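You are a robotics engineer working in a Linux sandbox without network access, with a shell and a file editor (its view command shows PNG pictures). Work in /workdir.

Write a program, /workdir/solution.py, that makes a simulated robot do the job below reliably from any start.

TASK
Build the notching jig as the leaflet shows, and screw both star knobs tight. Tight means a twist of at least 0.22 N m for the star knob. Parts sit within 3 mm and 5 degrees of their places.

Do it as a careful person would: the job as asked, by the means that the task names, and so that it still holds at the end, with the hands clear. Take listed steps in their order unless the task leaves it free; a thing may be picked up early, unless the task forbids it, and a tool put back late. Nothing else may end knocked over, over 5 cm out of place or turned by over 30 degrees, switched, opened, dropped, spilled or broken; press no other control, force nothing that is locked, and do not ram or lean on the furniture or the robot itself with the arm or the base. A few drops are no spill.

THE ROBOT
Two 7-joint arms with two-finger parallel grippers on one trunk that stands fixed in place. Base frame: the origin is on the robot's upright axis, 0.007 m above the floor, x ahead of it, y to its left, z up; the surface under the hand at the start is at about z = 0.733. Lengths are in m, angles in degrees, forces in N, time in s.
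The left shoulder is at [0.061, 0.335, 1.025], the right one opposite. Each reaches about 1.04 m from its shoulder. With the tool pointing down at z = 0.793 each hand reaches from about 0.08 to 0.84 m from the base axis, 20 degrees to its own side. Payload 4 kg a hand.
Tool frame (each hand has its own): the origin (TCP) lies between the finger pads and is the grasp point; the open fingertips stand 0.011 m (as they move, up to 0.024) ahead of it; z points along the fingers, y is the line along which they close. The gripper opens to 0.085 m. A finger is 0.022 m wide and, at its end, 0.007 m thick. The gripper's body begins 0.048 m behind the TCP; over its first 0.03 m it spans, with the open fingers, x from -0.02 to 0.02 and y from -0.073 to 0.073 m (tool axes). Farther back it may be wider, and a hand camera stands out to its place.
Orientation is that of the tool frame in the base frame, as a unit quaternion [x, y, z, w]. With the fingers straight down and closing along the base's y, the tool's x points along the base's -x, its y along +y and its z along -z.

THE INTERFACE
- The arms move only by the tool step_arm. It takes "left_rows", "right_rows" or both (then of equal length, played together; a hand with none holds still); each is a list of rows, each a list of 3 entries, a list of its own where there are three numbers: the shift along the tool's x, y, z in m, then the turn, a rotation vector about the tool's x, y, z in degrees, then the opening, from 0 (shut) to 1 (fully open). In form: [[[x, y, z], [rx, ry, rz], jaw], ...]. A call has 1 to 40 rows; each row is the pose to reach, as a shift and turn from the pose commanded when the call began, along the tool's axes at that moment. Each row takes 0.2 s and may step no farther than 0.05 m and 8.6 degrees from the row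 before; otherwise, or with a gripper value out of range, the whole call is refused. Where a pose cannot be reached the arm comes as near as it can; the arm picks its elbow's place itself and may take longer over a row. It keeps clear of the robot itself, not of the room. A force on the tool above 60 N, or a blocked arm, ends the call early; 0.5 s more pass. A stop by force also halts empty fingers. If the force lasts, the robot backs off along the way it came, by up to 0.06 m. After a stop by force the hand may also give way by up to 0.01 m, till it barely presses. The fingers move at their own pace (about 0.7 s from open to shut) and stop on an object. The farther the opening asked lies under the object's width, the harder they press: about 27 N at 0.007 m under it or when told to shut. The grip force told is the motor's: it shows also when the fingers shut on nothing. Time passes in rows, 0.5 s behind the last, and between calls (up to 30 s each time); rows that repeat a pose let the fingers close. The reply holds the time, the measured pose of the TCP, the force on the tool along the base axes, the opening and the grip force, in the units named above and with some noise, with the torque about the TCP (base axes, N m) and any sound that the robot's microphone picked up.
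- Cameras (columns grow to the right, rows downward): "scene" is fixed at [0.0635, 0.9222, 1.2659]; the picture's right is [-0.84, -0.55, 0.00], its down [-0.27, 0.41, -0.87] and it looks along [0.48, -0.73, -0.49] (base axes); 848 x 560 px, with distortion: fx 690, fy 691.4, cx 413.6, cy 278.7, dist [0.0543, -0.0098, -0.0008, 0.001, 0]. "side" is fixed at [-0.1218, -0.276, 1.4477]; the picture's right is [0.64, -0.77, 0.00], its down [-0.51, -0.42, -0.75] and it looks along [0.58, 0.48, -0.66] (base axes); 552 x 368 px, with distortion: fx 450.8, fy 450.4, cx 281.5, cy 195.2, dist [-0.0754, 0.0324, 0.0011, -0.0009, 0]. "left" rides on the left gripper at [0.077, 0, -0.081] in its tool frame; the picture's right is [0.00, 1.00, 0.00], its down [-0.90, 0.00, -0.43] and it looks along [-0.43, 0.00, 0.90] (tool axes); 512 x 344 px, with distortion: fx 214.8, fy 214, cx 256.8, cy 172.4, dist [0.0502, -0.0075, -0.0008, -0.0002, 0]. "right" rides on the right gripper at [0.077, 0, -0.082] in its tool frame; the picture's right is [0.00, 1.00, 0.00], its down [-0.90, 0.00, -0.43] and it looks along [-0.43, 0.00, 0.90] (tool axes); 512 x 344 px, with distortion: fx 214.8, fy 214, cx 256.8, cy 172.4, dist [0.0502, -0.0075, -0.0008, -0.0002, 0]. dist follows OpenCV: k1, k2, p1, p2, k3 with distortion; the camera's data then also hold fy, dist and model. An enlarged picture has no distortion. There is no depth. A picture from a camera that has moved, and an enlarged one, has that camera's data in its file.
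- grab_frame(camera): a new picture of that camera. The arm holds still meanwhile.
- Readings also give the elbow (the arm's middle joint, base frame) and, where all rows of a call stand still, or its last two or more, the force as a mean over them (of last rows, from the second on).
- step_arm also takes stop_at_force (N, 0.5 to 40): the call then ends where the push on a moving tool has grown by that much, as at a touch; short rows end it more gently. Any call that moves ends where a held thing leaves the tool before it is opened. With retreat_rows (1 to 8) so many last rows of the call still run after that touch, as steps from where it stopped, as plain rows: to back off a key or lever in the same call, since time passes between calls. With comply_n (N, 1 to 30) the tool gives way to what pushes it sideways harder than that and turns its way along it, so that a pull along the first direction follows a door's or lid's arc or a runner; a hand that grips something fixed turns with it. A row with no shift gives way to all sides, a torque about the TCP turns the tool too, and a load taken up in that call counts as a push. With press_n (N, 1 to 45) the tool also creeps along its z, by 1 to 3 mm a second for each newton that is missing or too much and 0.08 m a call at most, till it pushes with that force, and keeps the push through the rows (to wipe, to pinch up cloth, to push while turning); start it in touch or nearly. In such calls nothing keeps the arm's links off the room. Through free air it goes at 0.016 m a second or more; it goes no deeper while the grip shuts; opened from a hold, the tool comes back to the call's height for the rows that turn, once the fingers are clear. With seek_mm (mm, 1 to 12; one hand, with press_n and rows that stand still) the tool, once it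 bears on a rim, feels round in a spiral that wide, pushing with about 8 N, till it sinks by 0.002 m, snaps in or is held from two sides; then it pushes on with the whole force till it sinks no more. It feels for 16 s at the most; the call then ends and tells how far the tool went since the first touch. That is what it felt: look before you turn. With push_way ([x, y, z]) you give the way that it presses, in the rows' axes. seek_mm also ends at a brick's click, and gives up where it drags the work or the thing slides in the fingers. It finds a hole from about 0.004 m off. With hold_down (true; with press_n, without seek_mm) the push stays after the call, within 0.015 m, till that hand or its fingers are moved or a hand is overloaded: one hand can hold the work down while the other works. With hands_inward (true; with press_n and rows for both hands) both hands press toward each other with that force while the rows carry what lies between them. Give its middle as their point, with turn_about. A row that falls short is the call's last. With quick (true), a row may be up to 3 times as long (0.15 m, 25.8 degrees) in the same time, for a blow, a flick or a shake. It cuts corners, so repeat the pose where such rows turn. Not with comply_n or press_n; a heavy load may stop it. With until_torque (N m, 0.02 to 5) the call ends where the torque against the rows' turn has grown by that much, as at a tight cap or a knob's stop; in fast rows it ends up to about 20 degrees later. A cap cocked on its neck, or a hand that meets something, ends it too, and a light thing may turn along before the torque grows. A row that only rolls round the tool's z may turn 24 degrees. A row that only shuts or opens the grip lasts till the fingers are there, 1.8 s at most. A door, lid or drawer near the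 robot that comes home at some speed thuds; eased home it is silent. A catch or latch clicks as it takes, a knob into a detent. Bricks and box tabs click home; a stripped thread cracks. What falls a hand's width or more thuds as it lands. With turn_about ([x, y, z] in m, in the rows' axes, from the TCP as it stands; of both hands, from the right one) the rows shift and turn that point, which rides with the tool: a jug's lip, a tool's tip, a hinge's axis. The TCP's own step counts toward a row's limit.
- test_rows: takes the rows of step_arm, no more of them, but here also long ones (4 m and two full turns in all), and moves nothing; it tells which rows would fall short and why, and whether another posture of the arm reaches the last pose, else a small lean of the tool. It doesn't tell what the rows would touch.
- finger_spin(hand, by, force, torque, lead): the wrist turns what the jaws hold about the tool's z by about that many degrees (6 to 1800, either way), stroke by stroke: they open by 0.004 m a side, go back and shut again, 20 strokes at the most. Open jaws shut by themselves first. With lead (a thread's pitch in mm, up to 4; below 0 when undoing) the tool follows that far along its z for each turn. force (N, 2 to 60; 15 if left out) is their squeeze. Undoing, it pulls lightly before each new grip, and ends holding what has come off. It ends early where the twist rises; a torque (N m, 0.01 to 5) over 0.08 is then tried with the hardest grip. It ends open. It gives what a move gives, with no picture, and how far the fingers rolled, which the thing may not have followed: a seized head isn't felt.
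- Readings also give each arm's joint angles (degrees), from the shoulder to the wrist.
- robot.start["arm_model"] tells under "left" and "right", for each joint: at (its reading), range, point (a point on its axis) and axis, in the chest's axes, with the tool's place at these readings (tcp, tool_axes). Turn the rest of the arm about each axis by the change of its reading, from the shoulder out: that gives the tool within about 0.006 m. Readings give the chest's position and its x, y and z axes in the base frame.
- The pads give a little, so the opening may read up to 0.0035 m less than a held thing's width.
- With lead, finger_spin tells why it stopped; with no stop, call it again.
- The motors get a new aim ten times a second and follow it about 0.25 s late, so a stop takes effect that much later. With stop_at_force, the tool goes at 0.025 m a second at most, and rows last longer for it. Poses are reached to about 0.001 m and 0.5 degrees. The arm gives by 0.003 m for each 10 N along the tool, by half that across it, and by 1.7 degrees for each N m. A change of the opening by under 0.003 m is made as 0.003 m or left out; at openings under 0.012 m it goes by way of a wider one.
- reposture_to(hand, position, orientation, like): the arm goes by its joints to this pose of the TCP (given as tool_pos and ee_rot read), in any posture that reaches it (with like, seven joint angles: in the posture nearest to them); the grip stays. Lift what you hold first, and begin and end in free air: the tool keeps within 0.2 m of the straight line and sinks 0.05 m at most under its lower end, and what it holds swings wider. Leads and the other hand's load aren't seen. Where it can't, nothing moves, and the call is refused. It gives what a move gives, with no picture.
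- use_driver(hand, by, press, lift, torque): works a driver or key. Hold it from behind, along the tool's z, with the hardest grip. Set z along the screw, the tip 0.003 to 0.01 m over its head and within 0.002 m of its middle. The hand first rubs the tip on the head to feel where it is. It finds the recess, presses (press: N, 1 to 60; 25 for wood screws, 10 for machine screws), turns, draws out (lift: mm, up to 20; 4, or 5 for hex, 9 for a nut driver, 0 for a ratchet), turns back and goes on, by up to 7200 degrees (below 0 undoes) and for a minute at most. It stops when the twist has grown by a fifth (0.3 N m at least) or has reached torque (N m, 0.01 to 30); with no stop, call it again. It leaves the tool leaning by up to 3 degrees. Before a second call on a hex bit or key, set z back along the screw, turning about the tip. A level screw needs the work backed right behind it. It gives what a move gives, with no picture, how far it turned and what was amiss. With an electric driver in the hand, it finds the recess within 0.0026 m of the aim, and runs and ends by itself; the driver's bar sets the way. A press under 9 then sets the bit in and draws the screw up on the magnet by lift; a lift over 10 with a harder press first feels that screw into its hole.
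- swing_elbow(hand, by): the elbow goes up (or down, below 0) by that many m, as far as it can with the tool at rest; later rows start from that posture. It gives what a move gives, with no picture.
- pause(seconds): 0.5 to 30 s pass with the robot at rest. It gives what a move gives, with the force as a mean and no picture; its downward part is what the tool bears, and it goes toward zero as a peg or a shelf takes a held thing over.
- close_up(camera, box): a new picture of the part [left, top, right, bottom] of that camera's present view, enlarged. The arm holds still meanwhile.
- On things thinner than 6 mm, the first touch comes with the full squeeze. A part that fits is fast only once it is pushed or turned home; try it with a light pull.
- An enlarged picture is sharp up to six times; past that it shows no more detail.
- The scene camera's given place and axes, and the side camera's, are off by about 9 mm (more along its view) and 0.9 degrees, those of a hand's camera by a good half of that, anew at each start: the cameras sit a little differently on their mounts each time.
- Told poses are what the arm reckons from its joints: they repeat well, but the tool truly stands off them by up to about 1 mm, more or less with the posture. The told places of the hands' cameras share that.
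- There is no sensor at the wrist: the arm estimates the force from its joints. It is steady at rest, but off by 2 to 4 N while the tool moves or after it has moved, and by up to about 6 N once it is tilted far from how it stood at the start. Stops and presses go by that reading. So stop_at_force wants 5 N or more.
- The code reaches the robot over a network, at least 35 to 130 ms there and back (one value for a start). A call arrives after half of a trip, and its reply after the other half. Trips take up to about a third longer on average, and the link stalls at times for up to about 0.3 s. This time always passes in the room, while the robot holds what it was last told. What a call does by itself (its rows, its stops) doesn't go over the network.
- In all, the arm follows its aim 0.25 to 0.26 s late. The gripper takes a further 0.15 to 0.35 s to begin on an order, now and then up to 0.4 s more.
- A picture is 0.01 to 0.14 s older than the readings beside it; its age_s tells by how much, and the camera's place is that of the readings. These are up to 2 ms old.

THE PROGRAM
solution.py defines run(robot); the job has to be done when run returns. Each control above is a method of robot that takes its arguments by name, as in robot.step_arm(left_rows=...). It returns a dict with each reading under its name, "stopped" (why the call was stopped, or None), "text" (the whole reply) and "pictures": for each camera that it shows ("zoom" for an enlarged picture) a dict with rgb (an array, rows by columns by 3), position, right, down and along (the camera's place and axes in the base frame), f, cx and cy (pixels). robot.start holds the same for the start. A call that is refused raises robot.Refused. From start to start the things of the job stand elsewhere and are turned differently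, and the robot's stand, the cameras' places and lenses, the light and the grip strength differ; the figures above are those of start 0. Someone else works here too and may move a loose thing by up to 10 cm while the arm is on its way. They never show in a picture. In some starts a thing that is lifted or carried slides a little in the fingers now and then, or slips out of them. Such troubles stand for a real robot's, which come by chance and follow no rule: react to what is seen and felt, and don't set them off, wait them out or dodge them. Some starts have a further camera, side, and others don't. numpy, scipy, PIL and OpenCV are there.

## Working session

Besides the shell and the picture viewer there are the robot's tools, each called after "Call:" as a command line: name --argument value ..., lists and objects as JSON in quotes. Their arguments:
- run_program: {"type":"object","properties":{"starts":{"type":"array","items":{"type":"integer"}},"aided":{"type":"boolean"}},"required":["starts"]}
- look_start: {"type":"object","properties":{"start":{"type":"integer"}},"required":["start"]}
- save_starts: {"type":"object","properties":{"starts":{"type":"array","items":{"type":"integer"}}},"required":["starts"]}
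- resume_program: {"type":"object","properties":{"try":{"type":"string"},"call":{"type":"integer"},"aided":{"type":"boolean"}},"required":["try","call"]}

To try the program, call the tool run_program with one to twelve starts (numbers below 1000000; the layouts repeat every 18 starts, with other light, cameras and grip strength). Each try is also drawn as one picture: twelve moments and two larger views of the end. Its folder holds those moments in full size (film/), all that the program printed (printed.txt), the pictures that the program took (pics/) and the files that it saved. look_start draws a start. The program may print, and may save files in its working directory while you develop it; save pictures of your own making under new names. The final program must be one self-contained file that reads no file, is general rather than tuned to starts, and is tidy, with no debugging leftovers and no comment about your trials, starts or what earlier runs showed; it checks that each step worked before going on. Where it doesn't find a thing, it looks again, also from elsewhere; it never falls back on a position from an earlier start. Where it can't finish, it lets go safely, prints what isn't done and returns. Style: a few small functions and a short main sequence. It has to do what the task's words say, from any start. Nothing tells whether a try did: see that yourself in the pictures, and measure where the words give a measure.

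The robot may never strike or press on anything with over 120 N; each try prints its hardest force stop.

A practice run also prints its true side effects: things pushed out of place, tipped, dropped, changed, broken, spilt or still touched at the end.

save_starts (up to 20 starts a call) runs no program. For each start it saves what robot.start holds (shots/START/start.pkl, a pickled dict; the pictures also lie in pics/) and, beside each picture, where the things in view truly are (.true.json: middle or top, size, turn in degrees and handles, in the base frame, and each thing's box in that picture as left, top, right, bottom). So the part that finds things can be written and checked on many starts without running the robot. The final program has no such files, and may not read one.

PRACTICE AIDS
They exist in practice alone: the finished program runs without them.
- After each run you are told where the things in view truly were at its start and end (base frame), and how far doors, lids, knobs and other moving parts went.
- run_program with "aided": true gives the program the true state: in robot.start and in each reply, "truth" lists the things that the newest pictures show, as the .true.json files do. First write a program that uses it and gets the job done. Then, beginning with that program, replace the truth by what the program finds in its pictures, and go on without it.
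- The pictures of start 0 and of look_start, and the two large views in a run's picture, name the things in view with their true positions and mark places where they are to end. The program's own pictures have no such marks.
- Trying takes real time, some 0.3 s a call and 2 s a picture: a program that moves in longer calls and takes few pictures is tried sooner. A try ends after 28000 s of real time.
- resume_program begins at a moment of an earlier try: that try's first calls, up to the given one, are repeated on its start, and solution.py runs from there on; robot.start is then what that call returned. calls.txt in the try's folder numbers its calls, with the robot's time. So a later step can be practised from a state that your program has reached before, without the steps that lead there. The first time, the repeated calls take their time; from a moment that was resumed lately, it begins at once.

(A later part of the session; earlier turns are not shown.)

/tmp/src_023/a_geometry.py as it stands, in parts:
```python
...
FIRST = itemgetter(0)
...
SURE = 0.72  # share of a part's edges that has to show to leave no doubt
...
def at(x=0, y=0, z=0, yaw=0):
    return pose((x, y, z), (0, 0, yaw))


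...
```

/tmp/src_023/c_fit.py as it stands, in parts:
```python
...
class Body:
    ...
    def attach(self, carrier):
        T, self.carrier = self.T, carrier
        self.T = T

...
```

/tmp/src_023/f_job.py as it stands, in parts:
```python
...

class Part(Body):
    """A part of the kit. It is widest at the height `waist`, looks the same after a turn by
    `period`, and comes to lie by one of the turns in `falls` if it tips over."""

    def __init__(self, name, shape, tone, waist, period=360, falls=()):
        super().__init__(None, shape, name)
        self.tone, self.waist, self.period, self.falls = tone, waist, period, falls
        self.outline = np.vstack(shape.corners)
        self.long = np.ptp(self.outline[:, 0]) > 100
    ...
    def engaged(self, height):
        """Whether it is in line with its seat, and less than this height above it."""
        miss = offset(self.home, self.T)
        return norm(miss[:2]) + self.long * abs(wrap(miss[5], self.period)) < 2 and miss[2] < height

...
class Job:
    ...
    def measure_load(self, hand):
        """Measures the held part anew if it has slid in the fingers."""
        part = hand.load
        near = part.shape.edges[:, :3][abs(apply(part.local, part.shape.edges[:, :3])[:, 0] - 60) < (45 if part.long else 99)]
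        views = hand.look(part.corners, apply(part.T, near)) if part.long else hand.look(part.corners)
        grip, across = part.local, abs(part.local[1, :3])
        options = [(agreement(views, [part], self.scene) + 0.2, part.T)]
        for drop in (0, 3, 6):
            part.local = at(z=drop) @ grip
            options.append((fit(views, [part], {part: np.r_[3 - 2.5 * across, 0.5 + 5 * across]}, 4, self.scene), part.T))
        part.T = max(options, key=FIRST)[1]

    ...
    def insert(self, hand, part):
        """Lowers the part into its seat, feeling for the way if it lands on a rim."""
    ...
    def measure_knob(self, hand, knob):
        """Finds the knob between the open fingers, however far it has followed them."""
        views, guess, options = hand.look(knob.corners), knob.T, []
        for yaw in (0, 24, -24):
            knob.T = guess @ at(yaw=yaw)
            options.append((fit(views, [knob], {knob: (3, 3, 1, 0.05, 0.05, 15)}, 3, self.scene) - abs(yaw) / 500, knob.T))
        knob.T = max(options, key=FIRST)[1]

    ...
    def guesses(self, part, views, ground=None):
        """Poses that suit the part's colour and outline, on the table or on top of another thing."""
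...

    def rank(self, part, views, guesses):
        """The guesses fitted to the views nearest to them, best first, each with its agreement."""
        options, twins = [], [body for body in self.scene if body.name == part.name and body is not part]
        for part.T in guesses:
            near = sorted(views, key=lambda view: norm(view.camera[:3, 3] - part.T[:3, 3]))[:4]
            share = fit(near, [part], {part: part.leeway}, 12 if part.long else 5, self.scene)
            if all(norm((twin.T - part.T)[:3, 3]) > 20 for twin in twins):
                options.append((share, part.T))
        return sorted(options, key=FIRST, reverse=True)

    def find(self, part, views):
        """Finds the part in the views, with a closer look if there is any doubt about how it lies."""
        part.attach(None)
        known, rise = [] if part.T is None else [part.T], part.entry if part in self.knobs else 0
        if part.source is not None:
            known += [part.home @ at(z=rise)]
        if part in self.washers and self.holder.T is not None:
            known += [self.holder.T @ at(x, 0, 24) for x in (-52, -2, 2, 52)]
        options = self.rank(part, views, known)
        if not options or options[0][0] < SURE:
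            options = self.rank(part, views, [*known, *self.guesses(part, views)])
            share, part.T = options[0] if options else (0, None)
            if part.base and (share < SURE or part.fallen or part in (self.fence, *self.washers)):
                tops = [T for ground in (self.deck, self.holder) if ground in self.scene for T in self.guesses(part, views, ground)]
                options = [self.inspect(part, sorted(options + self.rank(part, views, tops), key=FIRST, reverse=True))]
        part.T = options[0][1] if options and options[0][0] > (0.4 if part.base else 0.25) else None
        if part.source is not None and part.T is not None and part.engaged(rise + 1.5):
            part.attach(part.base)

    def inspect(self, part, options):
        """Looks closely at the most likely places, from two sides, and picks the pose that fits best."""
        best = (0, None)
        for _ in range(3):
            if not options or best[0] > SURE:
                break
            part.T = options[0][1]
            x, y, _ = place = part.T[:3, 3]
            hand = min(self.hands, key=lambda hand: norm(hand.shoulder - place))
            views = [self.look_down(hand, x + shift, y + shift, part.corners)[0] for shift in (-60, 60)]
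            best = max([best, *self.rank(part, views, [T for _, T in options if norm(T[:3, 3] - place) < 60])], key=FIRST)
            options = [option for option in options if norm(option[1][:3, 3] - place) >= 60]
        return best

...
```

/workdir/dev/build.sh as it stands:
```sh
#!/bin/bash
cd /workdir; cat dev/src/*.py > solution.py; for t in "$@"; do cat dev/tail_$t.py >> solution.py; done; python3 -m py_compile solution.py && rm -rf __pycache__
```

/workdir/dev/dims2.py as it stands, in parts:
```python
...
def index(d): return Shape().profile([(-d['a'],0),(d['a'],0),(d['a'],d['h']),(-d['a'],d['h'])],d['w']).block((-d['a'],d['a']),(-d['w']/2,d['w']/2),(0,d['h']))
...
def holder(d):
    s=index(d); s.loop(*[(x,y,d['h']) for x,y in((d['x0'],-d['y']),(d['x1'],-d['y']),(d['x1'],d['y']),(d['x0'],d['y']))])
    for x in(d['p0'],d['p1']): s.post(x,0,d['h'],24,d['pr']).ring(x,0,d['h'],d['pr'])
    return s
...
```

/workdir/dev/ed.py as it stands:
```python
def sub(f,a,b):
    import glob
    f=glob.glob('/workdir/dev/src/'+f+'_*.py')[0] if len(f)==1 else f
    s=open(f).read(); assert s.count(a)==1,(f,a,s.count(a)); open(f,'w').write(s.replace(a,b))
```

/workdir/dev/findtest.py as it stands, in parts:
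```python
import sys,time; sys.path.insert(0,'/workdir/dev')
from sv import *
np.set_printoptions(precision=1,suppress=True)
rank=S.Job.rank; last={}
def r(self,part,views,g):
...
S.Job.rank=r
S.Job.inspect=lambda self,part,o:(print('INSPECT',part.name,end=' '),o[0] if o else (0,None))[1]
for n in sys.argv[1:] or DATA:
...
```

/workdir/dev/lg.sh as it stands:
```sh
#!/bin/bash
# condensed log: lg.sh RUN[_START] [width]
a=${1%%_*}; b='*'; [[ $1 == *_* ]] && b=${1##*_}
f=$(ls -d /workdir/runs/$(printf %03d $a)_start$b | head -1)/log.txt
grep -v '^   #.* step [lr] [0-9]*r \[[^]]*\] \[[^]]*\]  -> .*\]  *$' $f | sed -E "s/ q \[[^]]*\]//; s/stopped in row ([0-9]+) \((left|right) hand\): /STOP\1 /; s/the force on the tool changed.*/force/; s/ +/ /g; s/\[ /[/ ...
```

View /workdir/runs/023_start14/film.png

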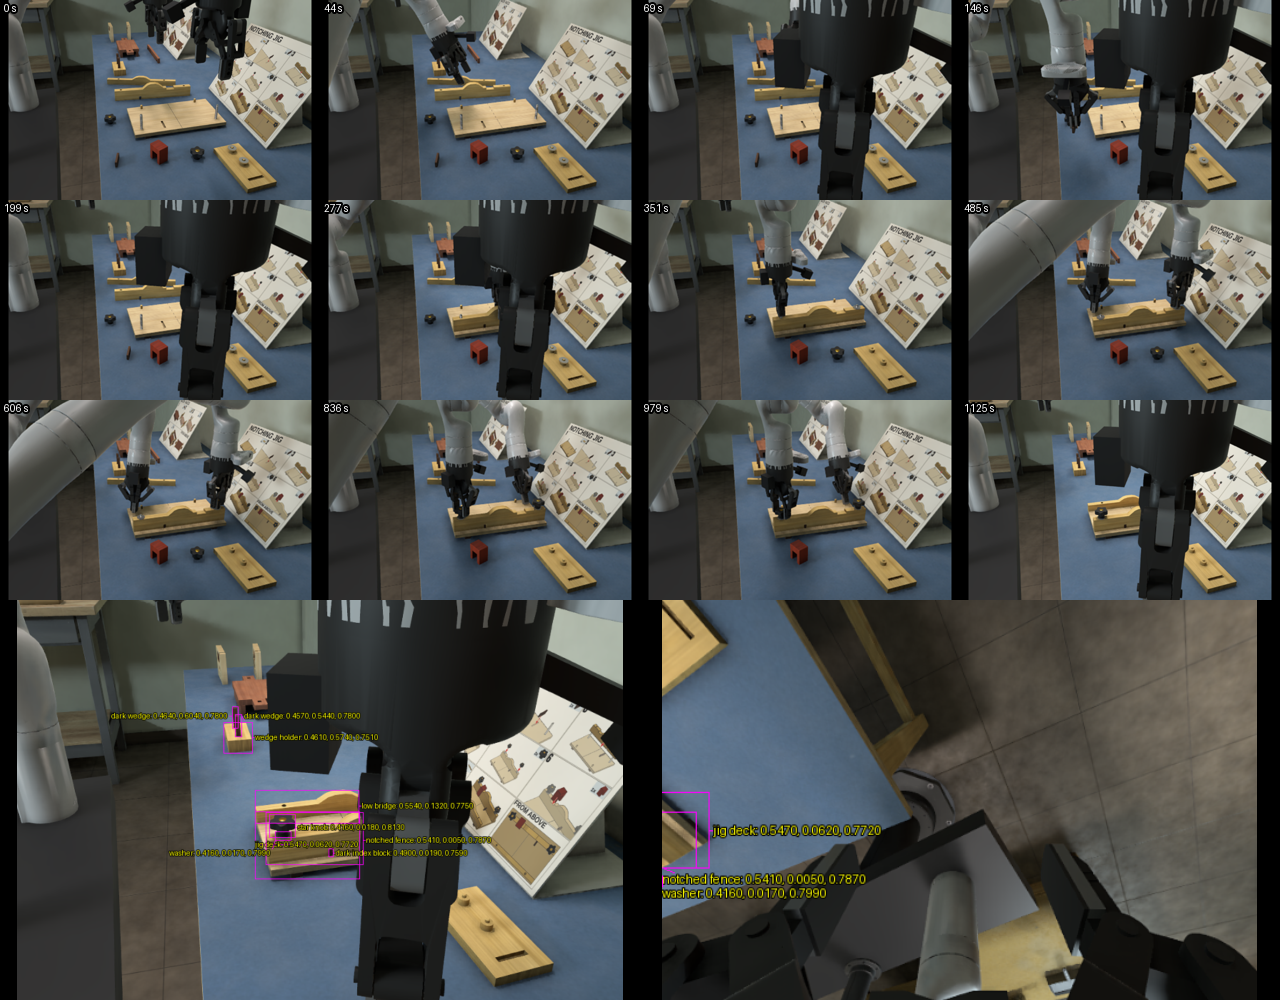

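```bash
cd /workdir && cat > /tmp/e1.py <<'EOF'
s=open('/workdir/dev/src/f_job.py').read()
a=s.index("    def find(self"); b=s.index("    def inspect(self")
s=s[:a]+'''    def find(self, part, views):
        """Finds the part where it was last seen, or else wherever it is now."""
        part.attach(None)
        known = [] if part.T is None else [part.T]
        if part in self.washers and self.holder.T is not None:
            known += [self.holder.T @ at(x, 0, 24) for x in (-52, -2, 2, 52)]
        share, T = self.rank(part, views, known)[0]
        if share < SURE:
            share, T = self.search(part, views, known)
        part.T = T if share > (0.45 if part.base else 0.25) else None
        if part.source is not None and part.T is not None and part.engaged(1.5 + part.entry * (part in self.knobs)):
            part.attach(part.base)

    def search(self, part, views, known):
        """Searches the table; if that leaves a doubt, also the tops of things, and looks closely."""
        options = self.rank(part, views, [*known, *self.guesses(part, views)])
        share, part.T = options[0]
        plain = share > SURE and part.source is None and not part.fallen and part not in (self.fence, *self.washers)
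        if plain or not part.base:
            return options[0]
        tops = [T for ground in (self.deck, self.holder) if ground in self.scene for T in self.guesses(part, views, ground)]
        if part.source is not None:
            tops.append(part.home @ at(z=part.entry * (part in self.knobs)))
        return self.inspect(part, sorted(options[:-1] + self.rank(part, views, tops)[:-1], key=FIRST, reverse=True))

'''+s[b:]
open('/workdir/dev/src/f_job.py','w').write(s)
import sys; sys.path.insert(0,'/workdir/dev')
from ed import sub
sub('f',"share, T = self.rank(part, views, known)[0]","share, T = best_of(self.rank(part, views, known))")
sub('f',"""        share, part.T = options[0]
        plain""","""        share, part.T = best_of(options)
        plain""")
sub('f',"            return options[0]\n","            return share, part.T\n")
sub('f',"self.inspect(part, sorted(options[:-1] + self.rank(part, views, tops)[:-1], key=FIRST, reverse=True))","self.inspect(part, options + self.rank(part, views, tops))")
sub('f',"        return sorted(options, key=FIRST, reverse=True)\n","        return options\n")
sub('f',"nearest to them, best first, each","nearest to them, each")
sub('f',"            part.T = options[0][1]\n","            part.T = best_of(options)[1]\n")
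sub('f',"best = max([best, *self.rank(part, views, [T for _, T in options if norm(T[:3, 3] - place) < 60])], key=FIRST)","best = best_of([best, *self.rank(part, views, [T for _, T in options if norm(T[:3, 3] - place) < 60])])")
sub('f','''class Part(Body):''','''def best_of(options):
    """Of several (agreement, pose), the one that agrees best."""
    return max(options, key=FIRST, default=(0, None))


class Part(Body):''')
sub('f',"part.T = max(options, key=FIRST)[1]","part.T = best_of(options)[1]")
sub('f',"knob.T = max(options, key=FIRST)[1]","knob.T = best_of(options)[1]")
EOF
python3 /tmp/e1.py; sed -i 's/self\.rank(/self.tried(/g; s/def rank(/def tried(/' dev/src/f_job.py; sed -i 's/S.Job.rank/S.Job.tried/g; s/o\[0\] if o else (0,None))/S.best_of(o))/' dev/findtest.py; dev/build.sh log; python3 dev/findtest.py 22_9
```

```text
INSPECT fence 22_9 25s dec 84/0|lea 57/15|was 86/79|ind 82/64|fen 93/78|was 97/35|was 99/35|sta 72/52|sta 83/55|sto 91/53|bri 89/45
```

Call:
run_program --starts '[18,19,20,21,22,23,24,25,26,27,29,31]'

```text
start 18: the program ran to its end; ended at 1037 s after 537 calls; force stops 0; side effects: none; picture: runs/024_start18/film.png
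truly, at the start (base frame, m): jig deck middle [0.354, 0.213, 0.768], turned 75.0 degrees; low bridge middle [0.515, 0.539, 0.751], turned -180.0 degrees; dark index block middle [0.508, 0.151, 0.741], turned -172.0 degrees; notched fence middle [0.496, 0.426, 0.763], turned 6.0 degrees; stop block middle [0.562, 0.303, 0.756], turned -140.0 degrees; washer middle [0.553, -0.045, 0.757], turned -109.0 degrees; washer middle [0.535, -0.096, 0.757], turned -109.0 degrees; star knob middle [0.372, -0.166, 0.744], turned -116.0 degrees; star knob middle [0.555, 0.103, 0.744], turned -34.0 degrees; washer holder middle [0.536, -0.094, 0.746], turned -109.0 degrees; leaflet middle [0.778, 0.223, 0.865], turned -92.0 degrees
truly, at the end (base frame, m): jig deck middle [0.357, 0.215, 0.768], turned 74.0 degrees; low bridge middle [0.424, 0.196, 0.771], turned 74.0 degrees; dark index block middle [0.325, 0.278, 0.755], turned 74.0 degrees; notched fence middle [0.301, 0.23, 0.783], turned 75.0 degrees; stop block middle [0.283, 0.165, 0.78], turned 165.0 degrees; washer middle [0.268, 0.11, 0.795], turned -77.0 degrees; washer middle [0.334, 0.35, 0.795], turned -94.0 degrees; star knob middle [0.336, 0.351, 0.809], turned 4.0 degrees; star knob middle [0.268, 0.111, 0.809], turned 77.0 degrees; dark wedge middle [0.394, 0.671, 0.776], turned -96.0 degrees; wedge holder middle [0.397, 0.701, 0.747], turned -96.0 degrees
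SLID fence [-2.17 -0.22 -4.87 -0.1   0.73 -0.07] 91
SLID washer [ 0.62 -0.04  2.03  0.07 -0.17 -0.03] 145
TW 0.52; @ 316 Trouble: the star knob is not where it was expected
TW 0.62; The jig is built and both star knobs are tight.

start 19: the program ran to its end; ended at 975 s after 517 calls; force stops 0; side effects: none; picture: runs/024_start19/film.png
truly, at the start (base frame, m): jig deck middle [0.45, 0.132, 0.77], turned -179.0 degrees; low bridge middle [0.5, 0.368, 0.753], turned -11.0 degrees; dark index block middle [0.343, -0.231, 0.743], turned 113.0 degrees; notched fence middle [0.45, 0.288, 0.765], turned -9.0 degrees; stop block middle [0.541, 0.001, 0.758], turned 167.0 degrees; washer middle [0.637, -0.132, 0.759], turned -121.0 degrees; washer middle [0.609, -0.178, 0.759], turned -121.0 degrees; star knob middle [0.342, -0.078, 0.746], turned 60.0 degrees; star knob middle [0.468, -0.044, 0.746], turned -131.0 degrees; washer holder middle [0.61, -0.176, 0.748], turned -121.0 degrees
truly, at the end (base frame, m): jig deck middle [0.45, 0.133, 0.77], turned -179.0 degrees; low bridge middle [0.449, 0.203, 0.773], turned 1.0 degrees; dark index block middle [0.399, 0.084, 0.757], turned 1.0 degrees; notched fence middle [0.451, 0.075, 0.785], turned -179.0 degrees; stop block middle [0.519, 0.076, 0.782], turned 91.0 degrees; washer middle [0.576, 0.077, 0.797], turned -130.0 degrees; washer middle [0.326, 0.074, 0.797], turned -137.0 degrees; star knob middle [0.574, 0.077, 0.811], turned -178.0 degrees; star knob middle [0.327, 0.073, 0.811], turned -32.0 degrees; dark wedge middle [0.399, 0.551, 0.778], turned -91.0 degrees; dark wedge middle [0.4, 0.611, 0.778], turned -91.0 degrees; wedge holder middle [0.4, 0.581, 0.749],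 turned -91.0 degrees
SLID fence [ 0.57 -0.07 -2.11  0.03 -1.97 -0.03] 95
TW 0.63; TW 0.53; The jig is built and both star knobs are tight.

start 20: the program ran to its end; ended at 1029 s after 533 calls; force stops 0; side effects: none; picture: runs/024_start20/film.png
truly, at the start (base frame, m): jig deck middle [0.635, 0.183, 0.773], turned -147.0 degrees; low bridge middle [0.634, 0.541, 0.755], turned -166.0 degrees; dark index block middle [0.475, -0.192, 0.745], turned 6.0 degrees; notched fence middle [0.658, 0.407, 0.767], turned 1.0 degrees; stop block middle [0.664, -0.136, 0.76], turned -137.0 degrees; washer middle [0.794, -0.001, 0.762], turned -97.0 degrees; washer middle [0.788, -0.054, 0.762], turned -97.0 degrees; star knob middle [0.602, -0.008, 0.749], turned 165.0 degrees; star knob middle [0.503, -0.128, 0.749], turned 83.0 degrees; washer holder middle [0.788, -0.052, 0.751], turned -97.0 degrees
truly, at the end (base frame, m): jig deck middle [0.603, 0.163, 0.773], turned -148.0 degrees; low bridge middle [0.566, 0.223, 0.775], turned -148.0 degrees; dark index block middle [0.584, 0.095, 0.759], turned 32.0 degrees; notched fence middle [0.633, 0.115, 0.787], turned -148.0 degrees; stop block middle [0.691, 0.151, 0.784], turned -58.0 degrees; washer middle [0.739, 0.18, 0.8], turned -29.0 degrees; washer middle [0.527, 0.048, 0.8], turned -83.0 degrees; star knob middle [0.74, 0.179, 0.814], turned -75.0 degrees; star knob middle [0.526, 0.049, 0.814], turned 140.0 degrees; dark wedge middle [0.467, 0.65, 0.78], turned -85.0 degrees; dark wedge middle [0.462, 0.71, 0.78], turned -85.0 degrees; wedge holder middle [0.464, 0.68, 0.751], turned -85.0 degrees
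TW 0.54; TW 0.6; The jig is built and both star knobs are tight.

start 21: the program ran to its end; ended at 1084 s after 527 calls; force stops 0; side effects: none; picture: runs/024_start21/film.png
truly, at the start (base frame, m): jig deck middle [0.581, 0.142, 0.768], turned -174.0 degrees; low bridge middle [0.612, 0.507, 0.751], turned -178.0 degrees; dark index block middle [0.492, 0.006, 0.741], turned 26.0 degrees; notched fence middle [0.782, 0.202, 0.763], turned -90.0 degrees; stop block middle [0.709, -0.047, 0.756], turned -82.0 degrees; washer middle [0.623, -0.115, 0.757], turned -85.0 degrees; washer middle [0.627, -0.169, 0.757], turned -85.0 degrees; star knob middle [0.473, -0.169, 0.744], turned -115.0 degrees; star knob middle [0.771, -0.121, 0.744], turned -45.0 degrees; washer holder middle [0.627, -0.167, 0.746], turned -85.0 degrees
truly, at the end (base frame, m): jig deck middle [0.549, 0.119, 0.768], turned -174.0 degrees; low bridge middle [0.542, 0.188, 0.771], turned -174.0 degrees; dark index block middle [0.503, 0.065, 0.755], turned 6.0 degrees; notched fence middle [0.555, 0.061, 0.783], turned -174.0 degrees; stop block middle [0.623, 0.068, 0.78], turned -84.0 degrees; washer middle [0.679, 0.074, 0.795], turned -45.0 degrees; washer middle [0.431, 0.048, 0.795], turned -88.0 degrees; star knob middle [0.432, 0.048, 0.809], turned -18.0 degrees; star knob middle [0.679, 0.075, 0.809], turned 126.0 degrees; dark wedge middle [0.52, 0.612, 0.776], turned -90.0 degrees; dark wedge middle [0.52, 0.672, 0.776], turned -90.0 degrees; wedge holder middle [0.52, 0.642, 0.747], turned -90.0 degrees
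TW 0.41; TW 0.39; The jig is built and both star knobs are tight.

start 22: the program ran to its end; ended at 1027 s after 538 calls; force stops 0; side effects: none; picture: runs/024_start22/film.png
truly, at the start (base frame, m): jig deck middle [0.475, 0.055, 0.783], turned -90.0 degrees; low bridge middle [0.607, 0.413, 0.766], turned 175.0 degrees; dark index block middle [0.424, -0.177, 0.756], turned -87.0 degrees; notched fence middle [0.506, 0.258, 0.778], turned 179.0 degrees; stop block middle [0.333, -0.029, 0.771], turned -69.0 degrees; washer middle [0.507, -0.187, 0.772], turned -92.0 degrees; washer middle [0.505, -0.241, 0.772], turned -92.0 degrees; star knob middle [0.336, -0.239, 0.759], turned -128.0 degrees; star knob middle [0.619, -0.332, 0.759], turned 76.0 degrees; washer holder middle [0.505, -0.239, 0.761], turned -92.0 degrees; leaflet middle [0.775, -0.057, 0.88], turned -74.0 degrees
truly, at the end (base frame, m): jig deck middle [0.479, 0.059, 0.783], turned -90.0 degrees; low bridge middle [0.409, 0.059, 0.786], turned 90.0 degrees; dark index block middle [0.527, 0.006, 0.77], turned -91.0 degrees; notched fence middle [0.537, 0.059, 0.798], turned -90.0 degrees; stop block middle [0.538, 0.127, 0.795], turned 179.0 degrees; washer middle [0.536, -0.066, 0.81], turned -18.0 degrees; washer middle [0.538, 0.183, 0.81], turned 50.0 degrees; star knob middle [0.537, -0.067, 0.824], turned -11.0 degrees; star knob middle [0.537, 0.183, 0.824], turned -163.0 degrees; dark wedge middle [0.38, 0.515, 0.791], turned -90.0 degrees; dark wedge middle [0.38, 0.575, 0.791], turned -90.0 degrees; wedge holder middle [0.38, 0.545, 0.762], turned -90.0 degrees; washer holder middle [0.505, -0.239, 0.761], turned -92.0 degrees
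SLID fence [-1.33  0.05 -1.93 -0.31  2.48  0.28] 87
@ 170 Trouble: the star knob is not where it was expected
SLID star knob [-0.1  -0.63  4.18 -0.62  0.22 -0.13] 207
TW 0.57; TW 0.38; The jig is built and both star knobs are tight.

start 23: the program ran to its end; ended at 1110 s after 583 calls; force stops 0; side effects: none; picture: runs/024_start23/film.png
truly, at the start (base frame, m): jig deck middle [0.673, 0.183, 0.773], turned -105.0 degrees; low bridge middle [0.618, 0.527, 0.756], turned -162.0 degrees; dark index block middle [0.537, -0.044, 0.746], turned 24.0 degrees; notched fence middle [0.669, 0.392, 0.768], turned 3.0 degrees; stop block middle [0.564, -0.223, 0.761], turned -139.0 degrees; washer middle [0.774, -0.047, 0.762], turned -97.0 degrees; washer middle [0.767, -0.1, 0.762], turned -97.0 degrees; star knob middle [0.48, 0.261, 0.749], turned -19.0 degrees; star knob middle [0.549, -0.137, 0.749], turned -81.0 degrees; washer holder middle [0.768, -0.098, 0.751], turned -97.0 degrees
truly, at the end (base frame, m): jig deck middle [0.641, 0.165, 0.773], turned -105.0 degrees; low bridge middle [0.573, 0.184, 0.776], turned 75.0 degrees; dark index block middle [0.673, 0.102, 0.76], turned 75.0 degrees; notched fence middle [0.696, 0.15, 0.788], turned -105.0 degrees; stop block middle [0.714, 0.215, 0.785], turned -16.0 degrees; washer middle [0.729, 0.27, 0.8], turned -20.0 degrees; washer middle [0.664, 0.029, 0.8], turned -32.0 degrees; star knob middle [0.731, 0.272, 0.814], turned 45.0 degrees; star knob middle [0.665, 0.03, 0.814], turned 45.0 degrees; dark wedge middle [0.506, 0.63, 0.781], turned -84.0 degrees; dark wedge middle [0.5, 0.69, 0.781], turned -84.0 degrees; wedge holder middle [0.503, 0.66, 0.752], turned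 -84.0 degrees
SLID fence [-0.2   0.03 -6.54  0.01 -0.04  0.14] 85
TW 0.46; TW -0.05; TW 0.58; @ 519 Trouble: the bridge slipped out of the fingers
SLID bridge [-0.18  0.03 -3.26 -0.12 -0.33 -0.03] 558
The jig is built and both star knobs are tight.

start 24: the program ran to its end; ended at 995 s after 517 calls; force stops 0; side effects: none; picture: runs/024_start24/film.png
truly, at the start (base frame, m): jig deck middle [0.414, 0.248, 0.776], turned -86.0 degrees; low bridge middle [0.457, 0.623, 0.759], turned 7.0 degrees; dark index block middle [0.238, 0.235, 0.749], turned 120.0 degrees; notched fence middle [0.367, 0.494, 0.771], turned 21.0 degrees; stop block middle [0.457, -0.029, 0.764], turned -154.0 degrees; washer middle [0.547, 0.037, 0.765], turned -67.0 degrees; washer middle [0.568, -0.013, 0.765], turned -67.0 degrees; star knob middle [0.366, 0.028, 0.752], turned 48.0 degrees; star knob middle [0.387, -0.045, 0.752], turned -44.0 degrees; washer holder middle [0.567, -0.011, 0.754], turned -67.0 degrees; leaflet middle [0.758, 0.288, 0.872], turned -84.0 degrees; dark wedge middle [0.284, 0.7, 0.784], turned -86.0 degrees
truly, at the end (base frame, m): jig deck middle [0.416, 0.253, 0.776], turned -86.0 degrees; low bridge middle [0.346, 0.249, 0.779], turned -86.0 degrees; dark index block middle [0.467, 0.204, 0.763], turned 94.0 degrees; notched fence middle [0.474, 0.257, 0.791], turned -86.0 degrees; stop block middle [0.47, 0.325, 0.788], turned -177.0 degrees; washer middle [0.466, 0.382, 0.803], turned 66.0 degrees; washer middle [0.482, 0.132, 0.803], turned -3.0 degrees; star knob middle [0.465, 0.381, 0.817], turned -154.0 degrees; star knob middle [0.482, 0.133, 0.817], turned 64.0 degrees; dark wedge middle [0.284,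 0.7, 0.784], turned -86.0 degrees; dark wedge middle [0.28, 0.759, 0.784], turned -86.0 degrees; wedge holder middle [0.282, 0.73, 0.755], turned -86.0 degrees
SLID fence [-0.42  0.13 -0.7   0.33 -0.37  0.18] 93
TW 0.42; TW 0.4; The jig is built and both star knobs are tight.

start 25: the program ran to its end; ended at 1545 s after 764 calls; force stops 0; side effects: none; picture: runs/024_start25/film.png
truly, at the start (base frame, m): jig deck middle [0.389, 0.217, 0.769], turned 180.0 degrees; low bridge middle [0.383, 0.526, 0.751], turned -160.0 degrees; dark index block middle [0.343, -0.044, 0.741], turned -169.0 degrees; notched fence middle [0.433, 0.363, 0.763], turned 10.0 degrees; stop block middle [0.317, -0.163, 0.756], turned -123.0 degrees; washer middle [0.563, 0.028, 0.758], turned -113.0 degrees; washer middle [0.543, -0.021, 0.758], turned -113.0 degrees; star knob middle [0.288, -0.03, 0.745], turned -163.0 degrees; star knob middle [0.409, 0.031, 0.745], turned -88.0 degrees; washer holder middle [0.543, -0.02, 0.747], turned -113.0 degrees; leaflet middle [0.767, 0.123, 0.865], turned -86.0 degrees
truly, at the end (base frame, m): jig deck middle [0.389, 0.202, 0.769], turned 171.0 degrees; low bridge middle [0.387, 0.481, 0.741], turned -159.0 degrees; dark index block middle [0.33, 0.163, 0.755], turned 171.0 degrees; notched fence middle [0.38, 0.145, 0.783], turned 171.0 degrees; stop block middle [0.447, 0.134, 0.78], turned -99.0 degrees; washer middle [0.503, 0.125, 0.796], turned -77.0 degrees; washer middle [0.257, 0.165, 0.796], turned -160.0 degrees; star knob middle [0.504, 0.124, 0.81], turned -43.0 degrees; star knob middle [0.258, 0.164, 0.81], turned -44.0 degrees; dark wedge middle [0.328, 0.656, 0.776], turned -91.0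 degrees; dark wedge middle [0.328, 0.716, 0.776], turned -91.0 degrees; wedge holder middle [0.328, 0.686, 0.747], turned -91.0 degrees
SLID fence [ -2.81   0.66 -12.59  -0.68   7.67  -0.63] 95
SLID fence [ 1.97 -0.08 -3.47  0.22 -3.3   0.17] 114
@ 120 Trouble: the fence does not go home
SLID fence [ 5.42 -0.55 -7.61  0.42 -7.17  0.41] 125
SOUND thud 165
@ 165 Trouble: the fence slipped out of the fingers
SLID fence [-0.79 -0.1  -6.17  0.1   0.39 -0.  ] 208
TW 0.68; TW 0.64; SOUND thud 602
@ 602 Trouble: the bridge slipped out of the fingers
@ 637 Trouble: the bridge was not found
@ 669 Trouble: the bridge was not found
@ 700 Trouble: the bridge was not found
@ 732 Trouble: the bridge was not found
@ 763 Trouble: the bridge was not found
Stopped at the bridge: it did not work in 6 attempts. Not done: bridge

start 26: the program ran to its end; ended at 1302 s after 669 calls; force stops 0; side effects: none; picture: runs/024_start26/film.png
truly, at the start (base frame, m): jig deck middle [0.425, 0.105, 0.785], turned -174.0 degrees; low bridge middle [0.502, 0.452, 0.767], turned -12.0 degrees; dark index block middle [0.375, -0.027, 0.757], turned 69.0 degrees; notched fence middle [0.485, 0.278, 0.779], turned -9.0 degrees; stop block middle [0.393, -0.237, 0.772], turned 125.0 degrees; washer middle [0.511, -0.084, 0.774], turned -53.0 degrees; washer middle [0.544, -0.127, 0.774], turned -53.0 degrees; star knob middle [0.393, -0.126, 0.761], turned 143.0 degrees; star knob middle [0.556, -0.255, 0.761], turned -62.0 degrees; washer holder middle [0.543, -0.126, 0.763], turned -53.0 degrees; leaflet middle [0.828, 0.201, 0.881], turned -85.0 degrees
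truly, at the end (base frame, m): jig deck middle [0.426, 0.105, 0.785], turned -176.0 degrees; low bridge middle [0.477, 0.362, 0.757], turned -4.0 degrees; dark index block middle [0.378, 0.053, 0.771], turned 5.0 degrees; notched fence middle [0.43, 0.048, 0.799], turned -176.0 degrees; stop block middle [0.497, 0.053, 0.796], turned -85.0 degrees; washer middle [0.555, 0.057, 0.812], turned 12.0 degrees; washer middle [0.306, 0.037, 0.812], turned -68.0 degrees; star knob middle [0.555, 0.056, 0.826], turned -102.0 degrees; star knob middle [0.307, 0.039, 0.826], turned 42.0 degrees; dark wedge middle [0.326, 0.582, 0.792], turned -84.0 degrees; dark wedge middle [0.32, 0.641, 0.792], turned -84.0 degrees; wedge holder middle [0.323, 0.611, 0.763], turned -84.0 degrees
SLID star knob [-0.07  1.7   0.82  1.35  0.5  -0.96] 177
SLID star knob [ 0.05  0.14 -0.67  0.42 -0.52 -0.24] 191
TW 0.56; SLID star knob [-0.03  0.49  4.47  0.08 -0.01  0.23] 324
TW 0.64; SOUND thud 490
@ 490 Trouble: the bridge slipped out of the fingers
SOUND thud 537
@ 537 Trouble: the bridge slipped out of the fingers
@ 572 Trouble: the bridge was not found
@ 604 Trouble: the bridge was not found
@ 636 Trouble: the bridge was not found
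@ 668 Trouble: the bridge was not found
Stopped at the bridge: it did not work in 6 attempts. Not done: bridge

start 27: the program ran to its end; ended at 1017 s after 515 calls; force stops 0; side effects: none; picture: runs/024_start27/film.png
truly, at the start (base frame, m): jig deck middle [0.404, 0.029, 0.772], turned 4.0 degrees; low bridge middle [0.472, 0.373, 0.754], turned 4.0 degrees; dark index block middle [0.305, -0.291, 0.744], turned -34.0 degrees; notched fence middle [0.465, 0.23, 0.766], turned 16.0 degrees; stop block middle [0.345, -0.132, 0.759], turned -93.0 degrees; washer middle [0.536, -0.123, 0.761], turned -96.0 degrees; washer middle [0.53, -0.177, 0.761], turned -96.0 degrees; star knob middle [0.566, -0.307, 0.748], turned -97.0 degrees; star knob middle [0.359, -0.232, 0.748], turned -55.0 degrees; leaflet middle [0.743, -0.018, 0.868], turned -95.0 degrees; washer holder middle [0.53, -0.175, 0.75], turned -96.0 degrees
truly, at the end (base frame, m): jig deck middle [0.408, 0.03, 0.772], turned 3.0 degrees; low bridge middle [0.411, -0.04, 0.774], turned 3.0 degrees; dark index block middle [0.457, 0.08, 0.758], turned 3.0 degrees; notched fence middle [0.404, 0.088, 0.786], turned 3.0 degrees; stop block middle [0.336, 0.083, 0.783], turned -86.0 degrees; washer middle [0.529, 0.095, 0.799], turned -53.0 degrees; washer middle [0.28, 0.08, 0.799], turned -120.0 degrees; star knob middle [0.529, 0.096, 0.813], turned 76.0 degrees; star knob middle [0.281, 0.081, 0.813], turned 6.0 degrees; dark wedge middle [0.36, 0.559, 0.779], turned -92.0 degrees; dark wedge middle [0.362, 0.619, 0.779], turned -92.0 degrees; wedge holder middle [0.361, 0.589, 0.75], turned -92.0 degrees
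SLID star knob [-0.08  0.09  1.29  1.76  0.7  -0.06] 172
TW 0.54; SLID star knob [-0.09 -1.54  6.04 -0.62  0.08  0.49] 318
TW 0.5; The jig is built and both star knobs are tight.

start 29: the program ran to its end; ended at 1004 s after 504 calls; force stops 0; side effects: none; picture: runs/024_start29/film.png
truly, at the start (base frame, m): jig deck middle [0.408, 0.181, 0.772], turned 94.0 degrees; low bridge middle [0.37, 0.462, 0.755], turned -176.0 degrees; dark index block middle [0.368, -0.059, 0.745], turned 9.0 degrees; notched fence middle [0.353, 0.363, 0.767], turned 7.0 degrees; stop block middle [0.566, 0.273, 0.76], turned -142.0 degrees; washer middle [0.55, -0.052, 0.761], turned -92.0 degrees; washer middle [0.549, -0.106, 0.761], turned -92.0 degrees; star knob middle [0.425, -0.067, 0.748], turned 72.0 degrees; star knob middle [0.292, 0.003, 0.748], turned -163.0 degrees; leaflet middle [0.735, 0.142, 0.869], turned -84.0 degrees; washer holder middle [0.549, -0.104, 0.75], turned -92.0 degrees; dark wedge middle [0.281, 0.622, 0.78], turned -85.0 degrees
truly, at the end (base frame, m): jig deck middle [0.408, 0.186, 0.772], turned 93.0 degrees; low bridge middle [0.478, 0.189, 0.775], turned 93.0 degrees; dark index block middle [0.358, 0.235, 0.759], turned -87.0 degrees; notched fence middle [0.35, 0.182, 0.787], turned 93.0 degrees; stop block middle [0.353, 0.114, 0.784], turned -177.0 degrees; washer middle [0.344, 0.308, 0.799], turned -14.0 degrees; washer middle [0.357, 0.058, 0.799], turned -142.0 degrees; star knob middle [0.343, 0.308, 0.813], turned 169.0 degrees; star knob middle [0.356, 0.057, 0.813], turned -121.0 degrees; dark wedge middle [0.281, 0.622, 0.78], turned -85.0 degrees; dark wedge middle [0.276, 0.681, 0.78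], turned -85.0 degrees; wedge holder middle [0.278, 0.652, 0.751], turned -85.0 degrees
SLID fence [-0.72 -0.05 -3.6   0.01  0.15 -0.01] 89
TW 0.6; SLID star knob [ 0.02  1.    4.54  1.23  0.46 -0.48] 316
TW 0.34; The jig is built and both star knobs are tight.

start 31: the program ran to its end; ended at 1048 s after 526 calls; force stops 0; side effects: none; picture: runs/024_start31/film.png
truly, at the start (base frame, m): jig deck middle [0.472, 0.043, 0.768], turned -92.0 degrees; low bridge middle [0.532, 0.363, 0.751], turned -2.0 degrees; dark index block middle [0.616, 0.002, 0.741], turned 89.0 degrees; notched fence middle [0.437, 0.265, 0.763], turned 168.0 degrees; stop block middle [0.341, -0.104, 0.756], turned 28.0 degrees; washer middle [0.498, -0.206, 0.757], turned -89.0 degrees; washer middle [0.499, -0.26, 0.757], turned -89.0 degrees; star knob middle [0.324, 0.139, 0.744], turned -61.0 degrees; star knob middle [0.412, -0.224, 0.744], turned -108.0 degrees; washer holder middle [0.499, -0.258, 0.746], turned -89.0 degrees; leaflet middle [0.795, 0.026, 0.865], turned -87.0 degrees; dark wedge middle [0.395, 0.506, 0.776], turned -92.0 degrees
truly, at the end (base frame, m): jig deck middle [0.478, 0.043, 0.768], turned -93.0 degrees; low bridge middle [0.408, 0.048, 0.771], turned -93.0 degrees; dark index block middle [0.523, -0.011, 0.755], turned 87.0 degrees; notched fence middle [0.535, 0.04, 0.783], turned -93.0 degrees; stop block middle [0.539, 0.108, 0.78], turned -3.0 degrees; washer middle [0.542, 0.165, 0.795], turned -41.0 degrees; washer middle [0.528, -0.085, 0.795], turned -11.0 degrees; star knob middle [0.53, -0.085, 0.809], turned -18.0 degrees; star knob middle [0.544, 0.165, 0.809], turned -12.0 degrees; dark wedge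 middle [0.395, 0.506, 0.776], turned -92.0 degrees; dark wedge middle [0.397, 0.566, 0.776], turned -92.0 degrees; wedge holder middle [0.396, 0.536, 0.747], turned -92.0 degrees; washer holder middle [0.499, -0.258, 0.746], turned -89.0 degrees
TW 0.54; TW 0.19; TW 0.43; The jig is built and both star knobs are tight.
```

```bash
cd /workdir && cp -r dev/src /tmp/src_024
dev/lg.sh 24_25 150 | awk '/MOUNT \[fence/,/MOUNT \[washer/' | grep -v "fit \[\(leaf\|washer\|star\|bridge\|stop\|index\)\|FIND\|PLAN\| 4 r12" | head -90
```

```text
MOUNT [fence] call 81
 plan 1.1 left [-0. -0. -52.86 -0. -0. -180.] 0.0
PICK [fence] call 81
 fit [fence] 1 r4 q=0.92 [-0.7 0.05 -0. -0. -0. 0.02] @ [433.23 363.18 732.11] 9.85
 fit [fence] 1 r2 q=0.94 [-0.36 0.46 -0.02 0. -0. -0.] @ [432.8 363.57 732.09] 9.85
 #88 t=186.0 step l 17r [-0.15 0.09 45.13] [-0. 0. -0.] {stop_at_force: 8} -> [433. 362.9 785.3] F [-1.9, 0.4, 1.6] Tz 0.14 w 31.7 0.0 
 fit [fence] 1 r2 q=0.94 [-0. -0.48 -0.02 0. 0. -0.13] @ [432.88 363.09 732.07] 9.84
PRESENT [left, fence] call 91
 agreement [fence] 0.06
 fit [fence] 2 r4 q=0.36 [-7.92 0.5 -10.45 -0.39 7.61 -0.29] @ [396.96 199.12 830.25] -179.84
 fit [fence] 2 r4 q=0.36 [-8.01 0.48 -7.55 -0.37 7.68 -0.28] @ [397.04 199.14 830.15] -179.83
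 fit [fence] 2 r4 q=0.64 [-2.83 0.65 -6.59 -0.68 7.67 -0.63] @ [391.84 198.91 828.13] 179.8
 SLID fence [-2.81 0.66 -12.59 -0.68 7.67 -0.63]
 fit [deck] 2 r6 q=0.97 [-0.52 0.98 -0.07 0.01 0.01 0.1] @ [389.33 216.22 732.14] -179.68
 agreement [fence] 0.54
 fit [fence] 2 r4 q=0.62 [-1.58 0.01 -1.38 -0.05 1.63 -0.08] @ [390.9 158.78 808.4] 179.96
 fit [fence] 2 r4 q=0.73 [-0.1 -0. -2.14 -0.04 -1.28 -0.07] @ [389.01 158.76 804.67] 179.99
 fit [fence] 2 r4 q=0.73 [-0.54 -0.04 0.72 0.01 -1.27 -0.05] @ [389.04 158.76 804.56] -180.0
INSERT [left, fence] call 101
 #102 t=204.6 step l 39r [-8.3 0.88 58.81] [-0. -0. 0.] {stop_at_force: 8} -> [395.5 159.2 859.5] F [0.0, 1.4, 3.5] Tz 0.01 w 19.5 35.4 STOP14 force
 #103 t=221.5 step l 6r [0. 0. 0.] [0. 0. 0.] {press_n: 7, seek_mm: 2} -> [395.8 159.9 858.3] F [-1.3, -0.7, 4.2] Tz 0.14 w 19.5 35.9 {the left tool w
 #104 t=227.3 step l 6r [0. 0. 0.] [-0. 0. 0.] {press_n: 7, seek_mm: 2} -> [397.2 159.8 853.2] F [0.0, 0.7, 0.3] Tz 0.05 w 20.0 35.6 STOP6 it sank and
 #105 t=244.4 step l 6r [-0. 0. -0.] [0. -0. 0.] {press_n: 7, seek_mm: 4} -> [396.6 159.6 852.4] F [-1.6, -1.0, 5.0] Tz 0.4 w 20.0 35.3 {the left tool
PRESENT [left, fence] call 106
 agreement [fence] 0.48
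 fit [fence] 2 r4 q=0.65 [1.04 -0.2 -0.51 -0.03 -1.75 0.08] @ [388.21 199.23 839.54] -179.4
 fit [fence] 2 r4 q=0.64 [0.37 -0.26 2.11 -0.03 -1.51 0.04] @ [388.47 199.25 839.19] -179.44
 fit [fence] 2 r4 q=0.67 [1.69 -0.38 2.09 0.12 -3.99 0.19] @ [386.74 199.32 836.19] -179.29
 fit [deck] 2 r6 q=0.98 [-1.82 8.39 -0.04 -0. -0. -5.42] @ [391.2 207.84 732.09] 174.9
 agreement [fence] 0.43
 fit [fence] 2 r4 q=0.63 [0.62 -0.02 -0.95 0.1 -1.33 0.04] @ [385.76 150.42 809.5] 175.22
 fit [fence] 2 r4 q=0.69 [1.56 -0.12 -0.5 0.22 -3.3 0.17] @ [384.41 150.6 806.99] 175.35
 fit [fence] 2 r4 q=0.69 [1.27 -0.15 1.96 0.22 -3.54 0.15] @ [384.29 150.6 806.48] 175.33
 SLID fence [1.97 -0.08 -3.47 0.22 -3.3 0.17]
INSERT [left, fence] call 115
 #116 t=255.3 step l 39r [-4.72 0.67 59.14] [0. -0. 0.] {stop_at_force: 8} -> [390.4 150.6 857.5] F [-1.6, 0.4, 2.4] Tz 0.15 w 19.5 35.7 STOP17 force
 #117 t=269.5 step l 6r [0. 0. -0.] [-0. 0. 0.] {press_n: 7, seek_mm: 2} -> [391.4 151.7 851.4] F [0.3, -0.2, 1.5] Tz -0.05 w 19.5 35.5 STOP6 it sank 
 #118 t=286.7 step l 6r [-0. 0. 0.] [0. 0. 0.] {press_n: 7, seek_mm: 2} -> [389. 152.8 850.8] F [-0.4, -1.2, 4.5] Tz 0.37 w 19.5 35.7 {the left tool w
 #119 t=303.4 step l 6r [-0. 0. 0.] [0. 0. 0.] {press_n: 7, seek_mm: 4} -> [389.6 153.3 849.9] F [1.2, 1.7, 6.1] Tz -0.44 w 20.0 35.4 {the left tool w
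TROUBLE the fence does not go home 120
RECOVER [] call 120
SET_DOWN [left] call 121
 agreement [fence] 0.32
 fit [fence] 2 r4 q=0.68 [4.77 -0.65 -6.33 0.23 -6.2 0.38] @ [438.35 364.88 833.61] 10.27
 fit [fence] 2 r4 q=0.74 [5.18 -0.65 -4.41 0.37 -7.11 0.45] @ [438.99 365.03 832.54] 10.33
 fit [fence] 2 r4 q=0.74 [4.94 -0.61 -1.63 0.42 -7.17 0.41] @ [438.98 365.1 832.33] 10.29
 SLID fence [5.42 -0.55 -7.61 0.42 -7.17 0.41]
 #127 t=319.4 step l 12r [1.41 -0.19 31.47] [-0. 0. -0.] {stop_at_force: 8} -> [433.3 363.1 810.4] F [-0.6, 0.4, 0.5] Tz -0.02 w 19.5 36.3 STOP12 forc
TAKE_STOCK [] call 134
SURVEY [] call 134
 #143 t=348.2 repo l -> [330.4 500.3 1059.8] F [0.3, -1.2, 0.0] Tz 0.08 w 84.8 0.0 
MOUNT [fence] call 151
 plan 1.95 left [-0. -0. -52.86 -0. -0. -180.] 0.0
PICK [fence] call 151
 #152 t=370.2 repo r -> [329.8 -499.6 1060.3] F [-1.1, 1.1, -1.1] Tz -0.12 w 85.1 0.1 
 fit [fence] 1 r4 q=0.82 [0.92 -0.16 -0.02 0. -0.01 -0.02] @ [434.39 362.62 732.86] 9.87
 fit [fence] 1 r2 q=0.79 [0.12 0.08 -0.02 0. -0. 0.02] @ [434.49 362.72 732.84] 9.89
 #161 t=382.9 step l 16r [-0.07 -0.28 44.81] [-0. -0. 0.] {stop_at_force: 8} -> [434.8 363.1 785.6] F [-0.7, 0.6, 1.9] Tz 0.07 w 32.0 0.1 
 fit [fence] 1 r2 q=0.60 [0. 0.45 -0.01 0. 0. -0.32] @ [434.42 363.16 732.82] 9.85
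PRESENT [left, fence] call 164
 SOUND heard thud
 #165 t=388.8 step l 16r [-44.11 92.79 0.62] [-0.1 -0.5 110.] -> [431.1 348.2 893.2] F [-0.1, 1.1, 0.1] Tz 0.06 w 0.0 29.6 STOP3 the held thing left t
TROUBLE the fence slipped out of the fingers 165
RECOVER [] call 165
 #169 t=396.1 repo l -> [329.1 500.4 1060.5] F [0.6, 0.5, 0.0] Tz 0.19 w 16.0 0.1 
TAKE_STOCK [] call 169
SURVEY [] call 169
 #178 t=410.8 repo l -> [329.7 500.2 1059.6] F [0.6, 1.0, 0.4] Tz 0.1 w 85.1 0.0 
INSPECT [fence] call 186
 #187 t=436.9 repo r -> [329.8 -499.9 1060.1] F [-0.6, 0.8, -0.9] Tz -0.15 w 85.1 0.0 
 fit [fence] 2 r12 q=0.94 [0.44 -0.12 0.04 -0.03 -0.02 0.04] @ [435.54 362.54 732.08] 5.18
 fit [fence] 2 r12 q=0.71 [-0.43 0.16 0.04 0.03 0.01 0.05] @ [435.49 362.53 732.13] -174.82
 fit [fence] 2 r12 q=0.24 [-1.55 7.38 -0.01 -0. 0. 3.49] @ [437.33 370.01 752.17] 6.59
 fit [fence] 2 r12 q=0.28 [7.63 -7.5 -0.01 0. 0. 3.47] @ [431.34 369.64 752.16] -173.44
MOUNT [fence] call 191
 plan 1.96 left [-0. -0. -52.86 -0. -0. -180.] 0.0
PICK [fence] call 191
 fit [fence] 1 r4 q=0.94 [-0.5 0.33 -0.01 -0. -0. 0.02] @ [435.01 362.82 732.07] 5.2
 fit [fence] 1 r2 q=0.93 [-0.4 -0.21 -0.02 0. -0. -0.] @ [434.63 362.57 732.05] 5.19
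 #196 t=450.3 step l 17r [-0.02 -0.05 45.11] [-0. 0. -0.] {stop_at_force: 8} -> [434.1 363.1 785.1] F [-1.6, 0.4, 1.7] Tz -0.02 w 32.0 0.1 
 fit [fence] 1 r2 q=0.94 [0. 0.62 -0. -0. -0.01 -0.07] @ [434.57 363.19 732.05] 5.11
PRESENT [left, fence] call 199
 agreement [fence] 0.9
 fit [fence] 2 r4 q=0.91 [0.06 -0.15 0.03 -0.12 -0.28 -0.02] @ [387.41 183.89 840.26] 170.83
 fit [fence] 2 r4 q=0.92 [0.03 -0.13 2.96 -0.11 -0.28 -0.03] @ [387.44 183.87 840.18] 170.82
 fit [fence] 2 r4 q=0.82 [2.76 -0.24 1.41 0.13 -4.59 0.2] @ [384.76 184.42 835.64] 171.05
 fit [deck] 2 r6 q=0.98 [0.65 0.03 -0.03 0. 0.01 0.09] @ [389. 201.04 732.08] 170.54
 agreement [fence] 0.08
 fit [fence] 2 r4 q=0.84 [-0.79 -0.1 -6.17 0.1 0.39 -0.] @ [380.03 143.78 803.65] 170.35
 fit [fence] 2 r4 q=0.75 [-0.8 -0.07 -1.83 0.08 0.86 -0.06] @ [380.04 143.74 805.] 170.3
```

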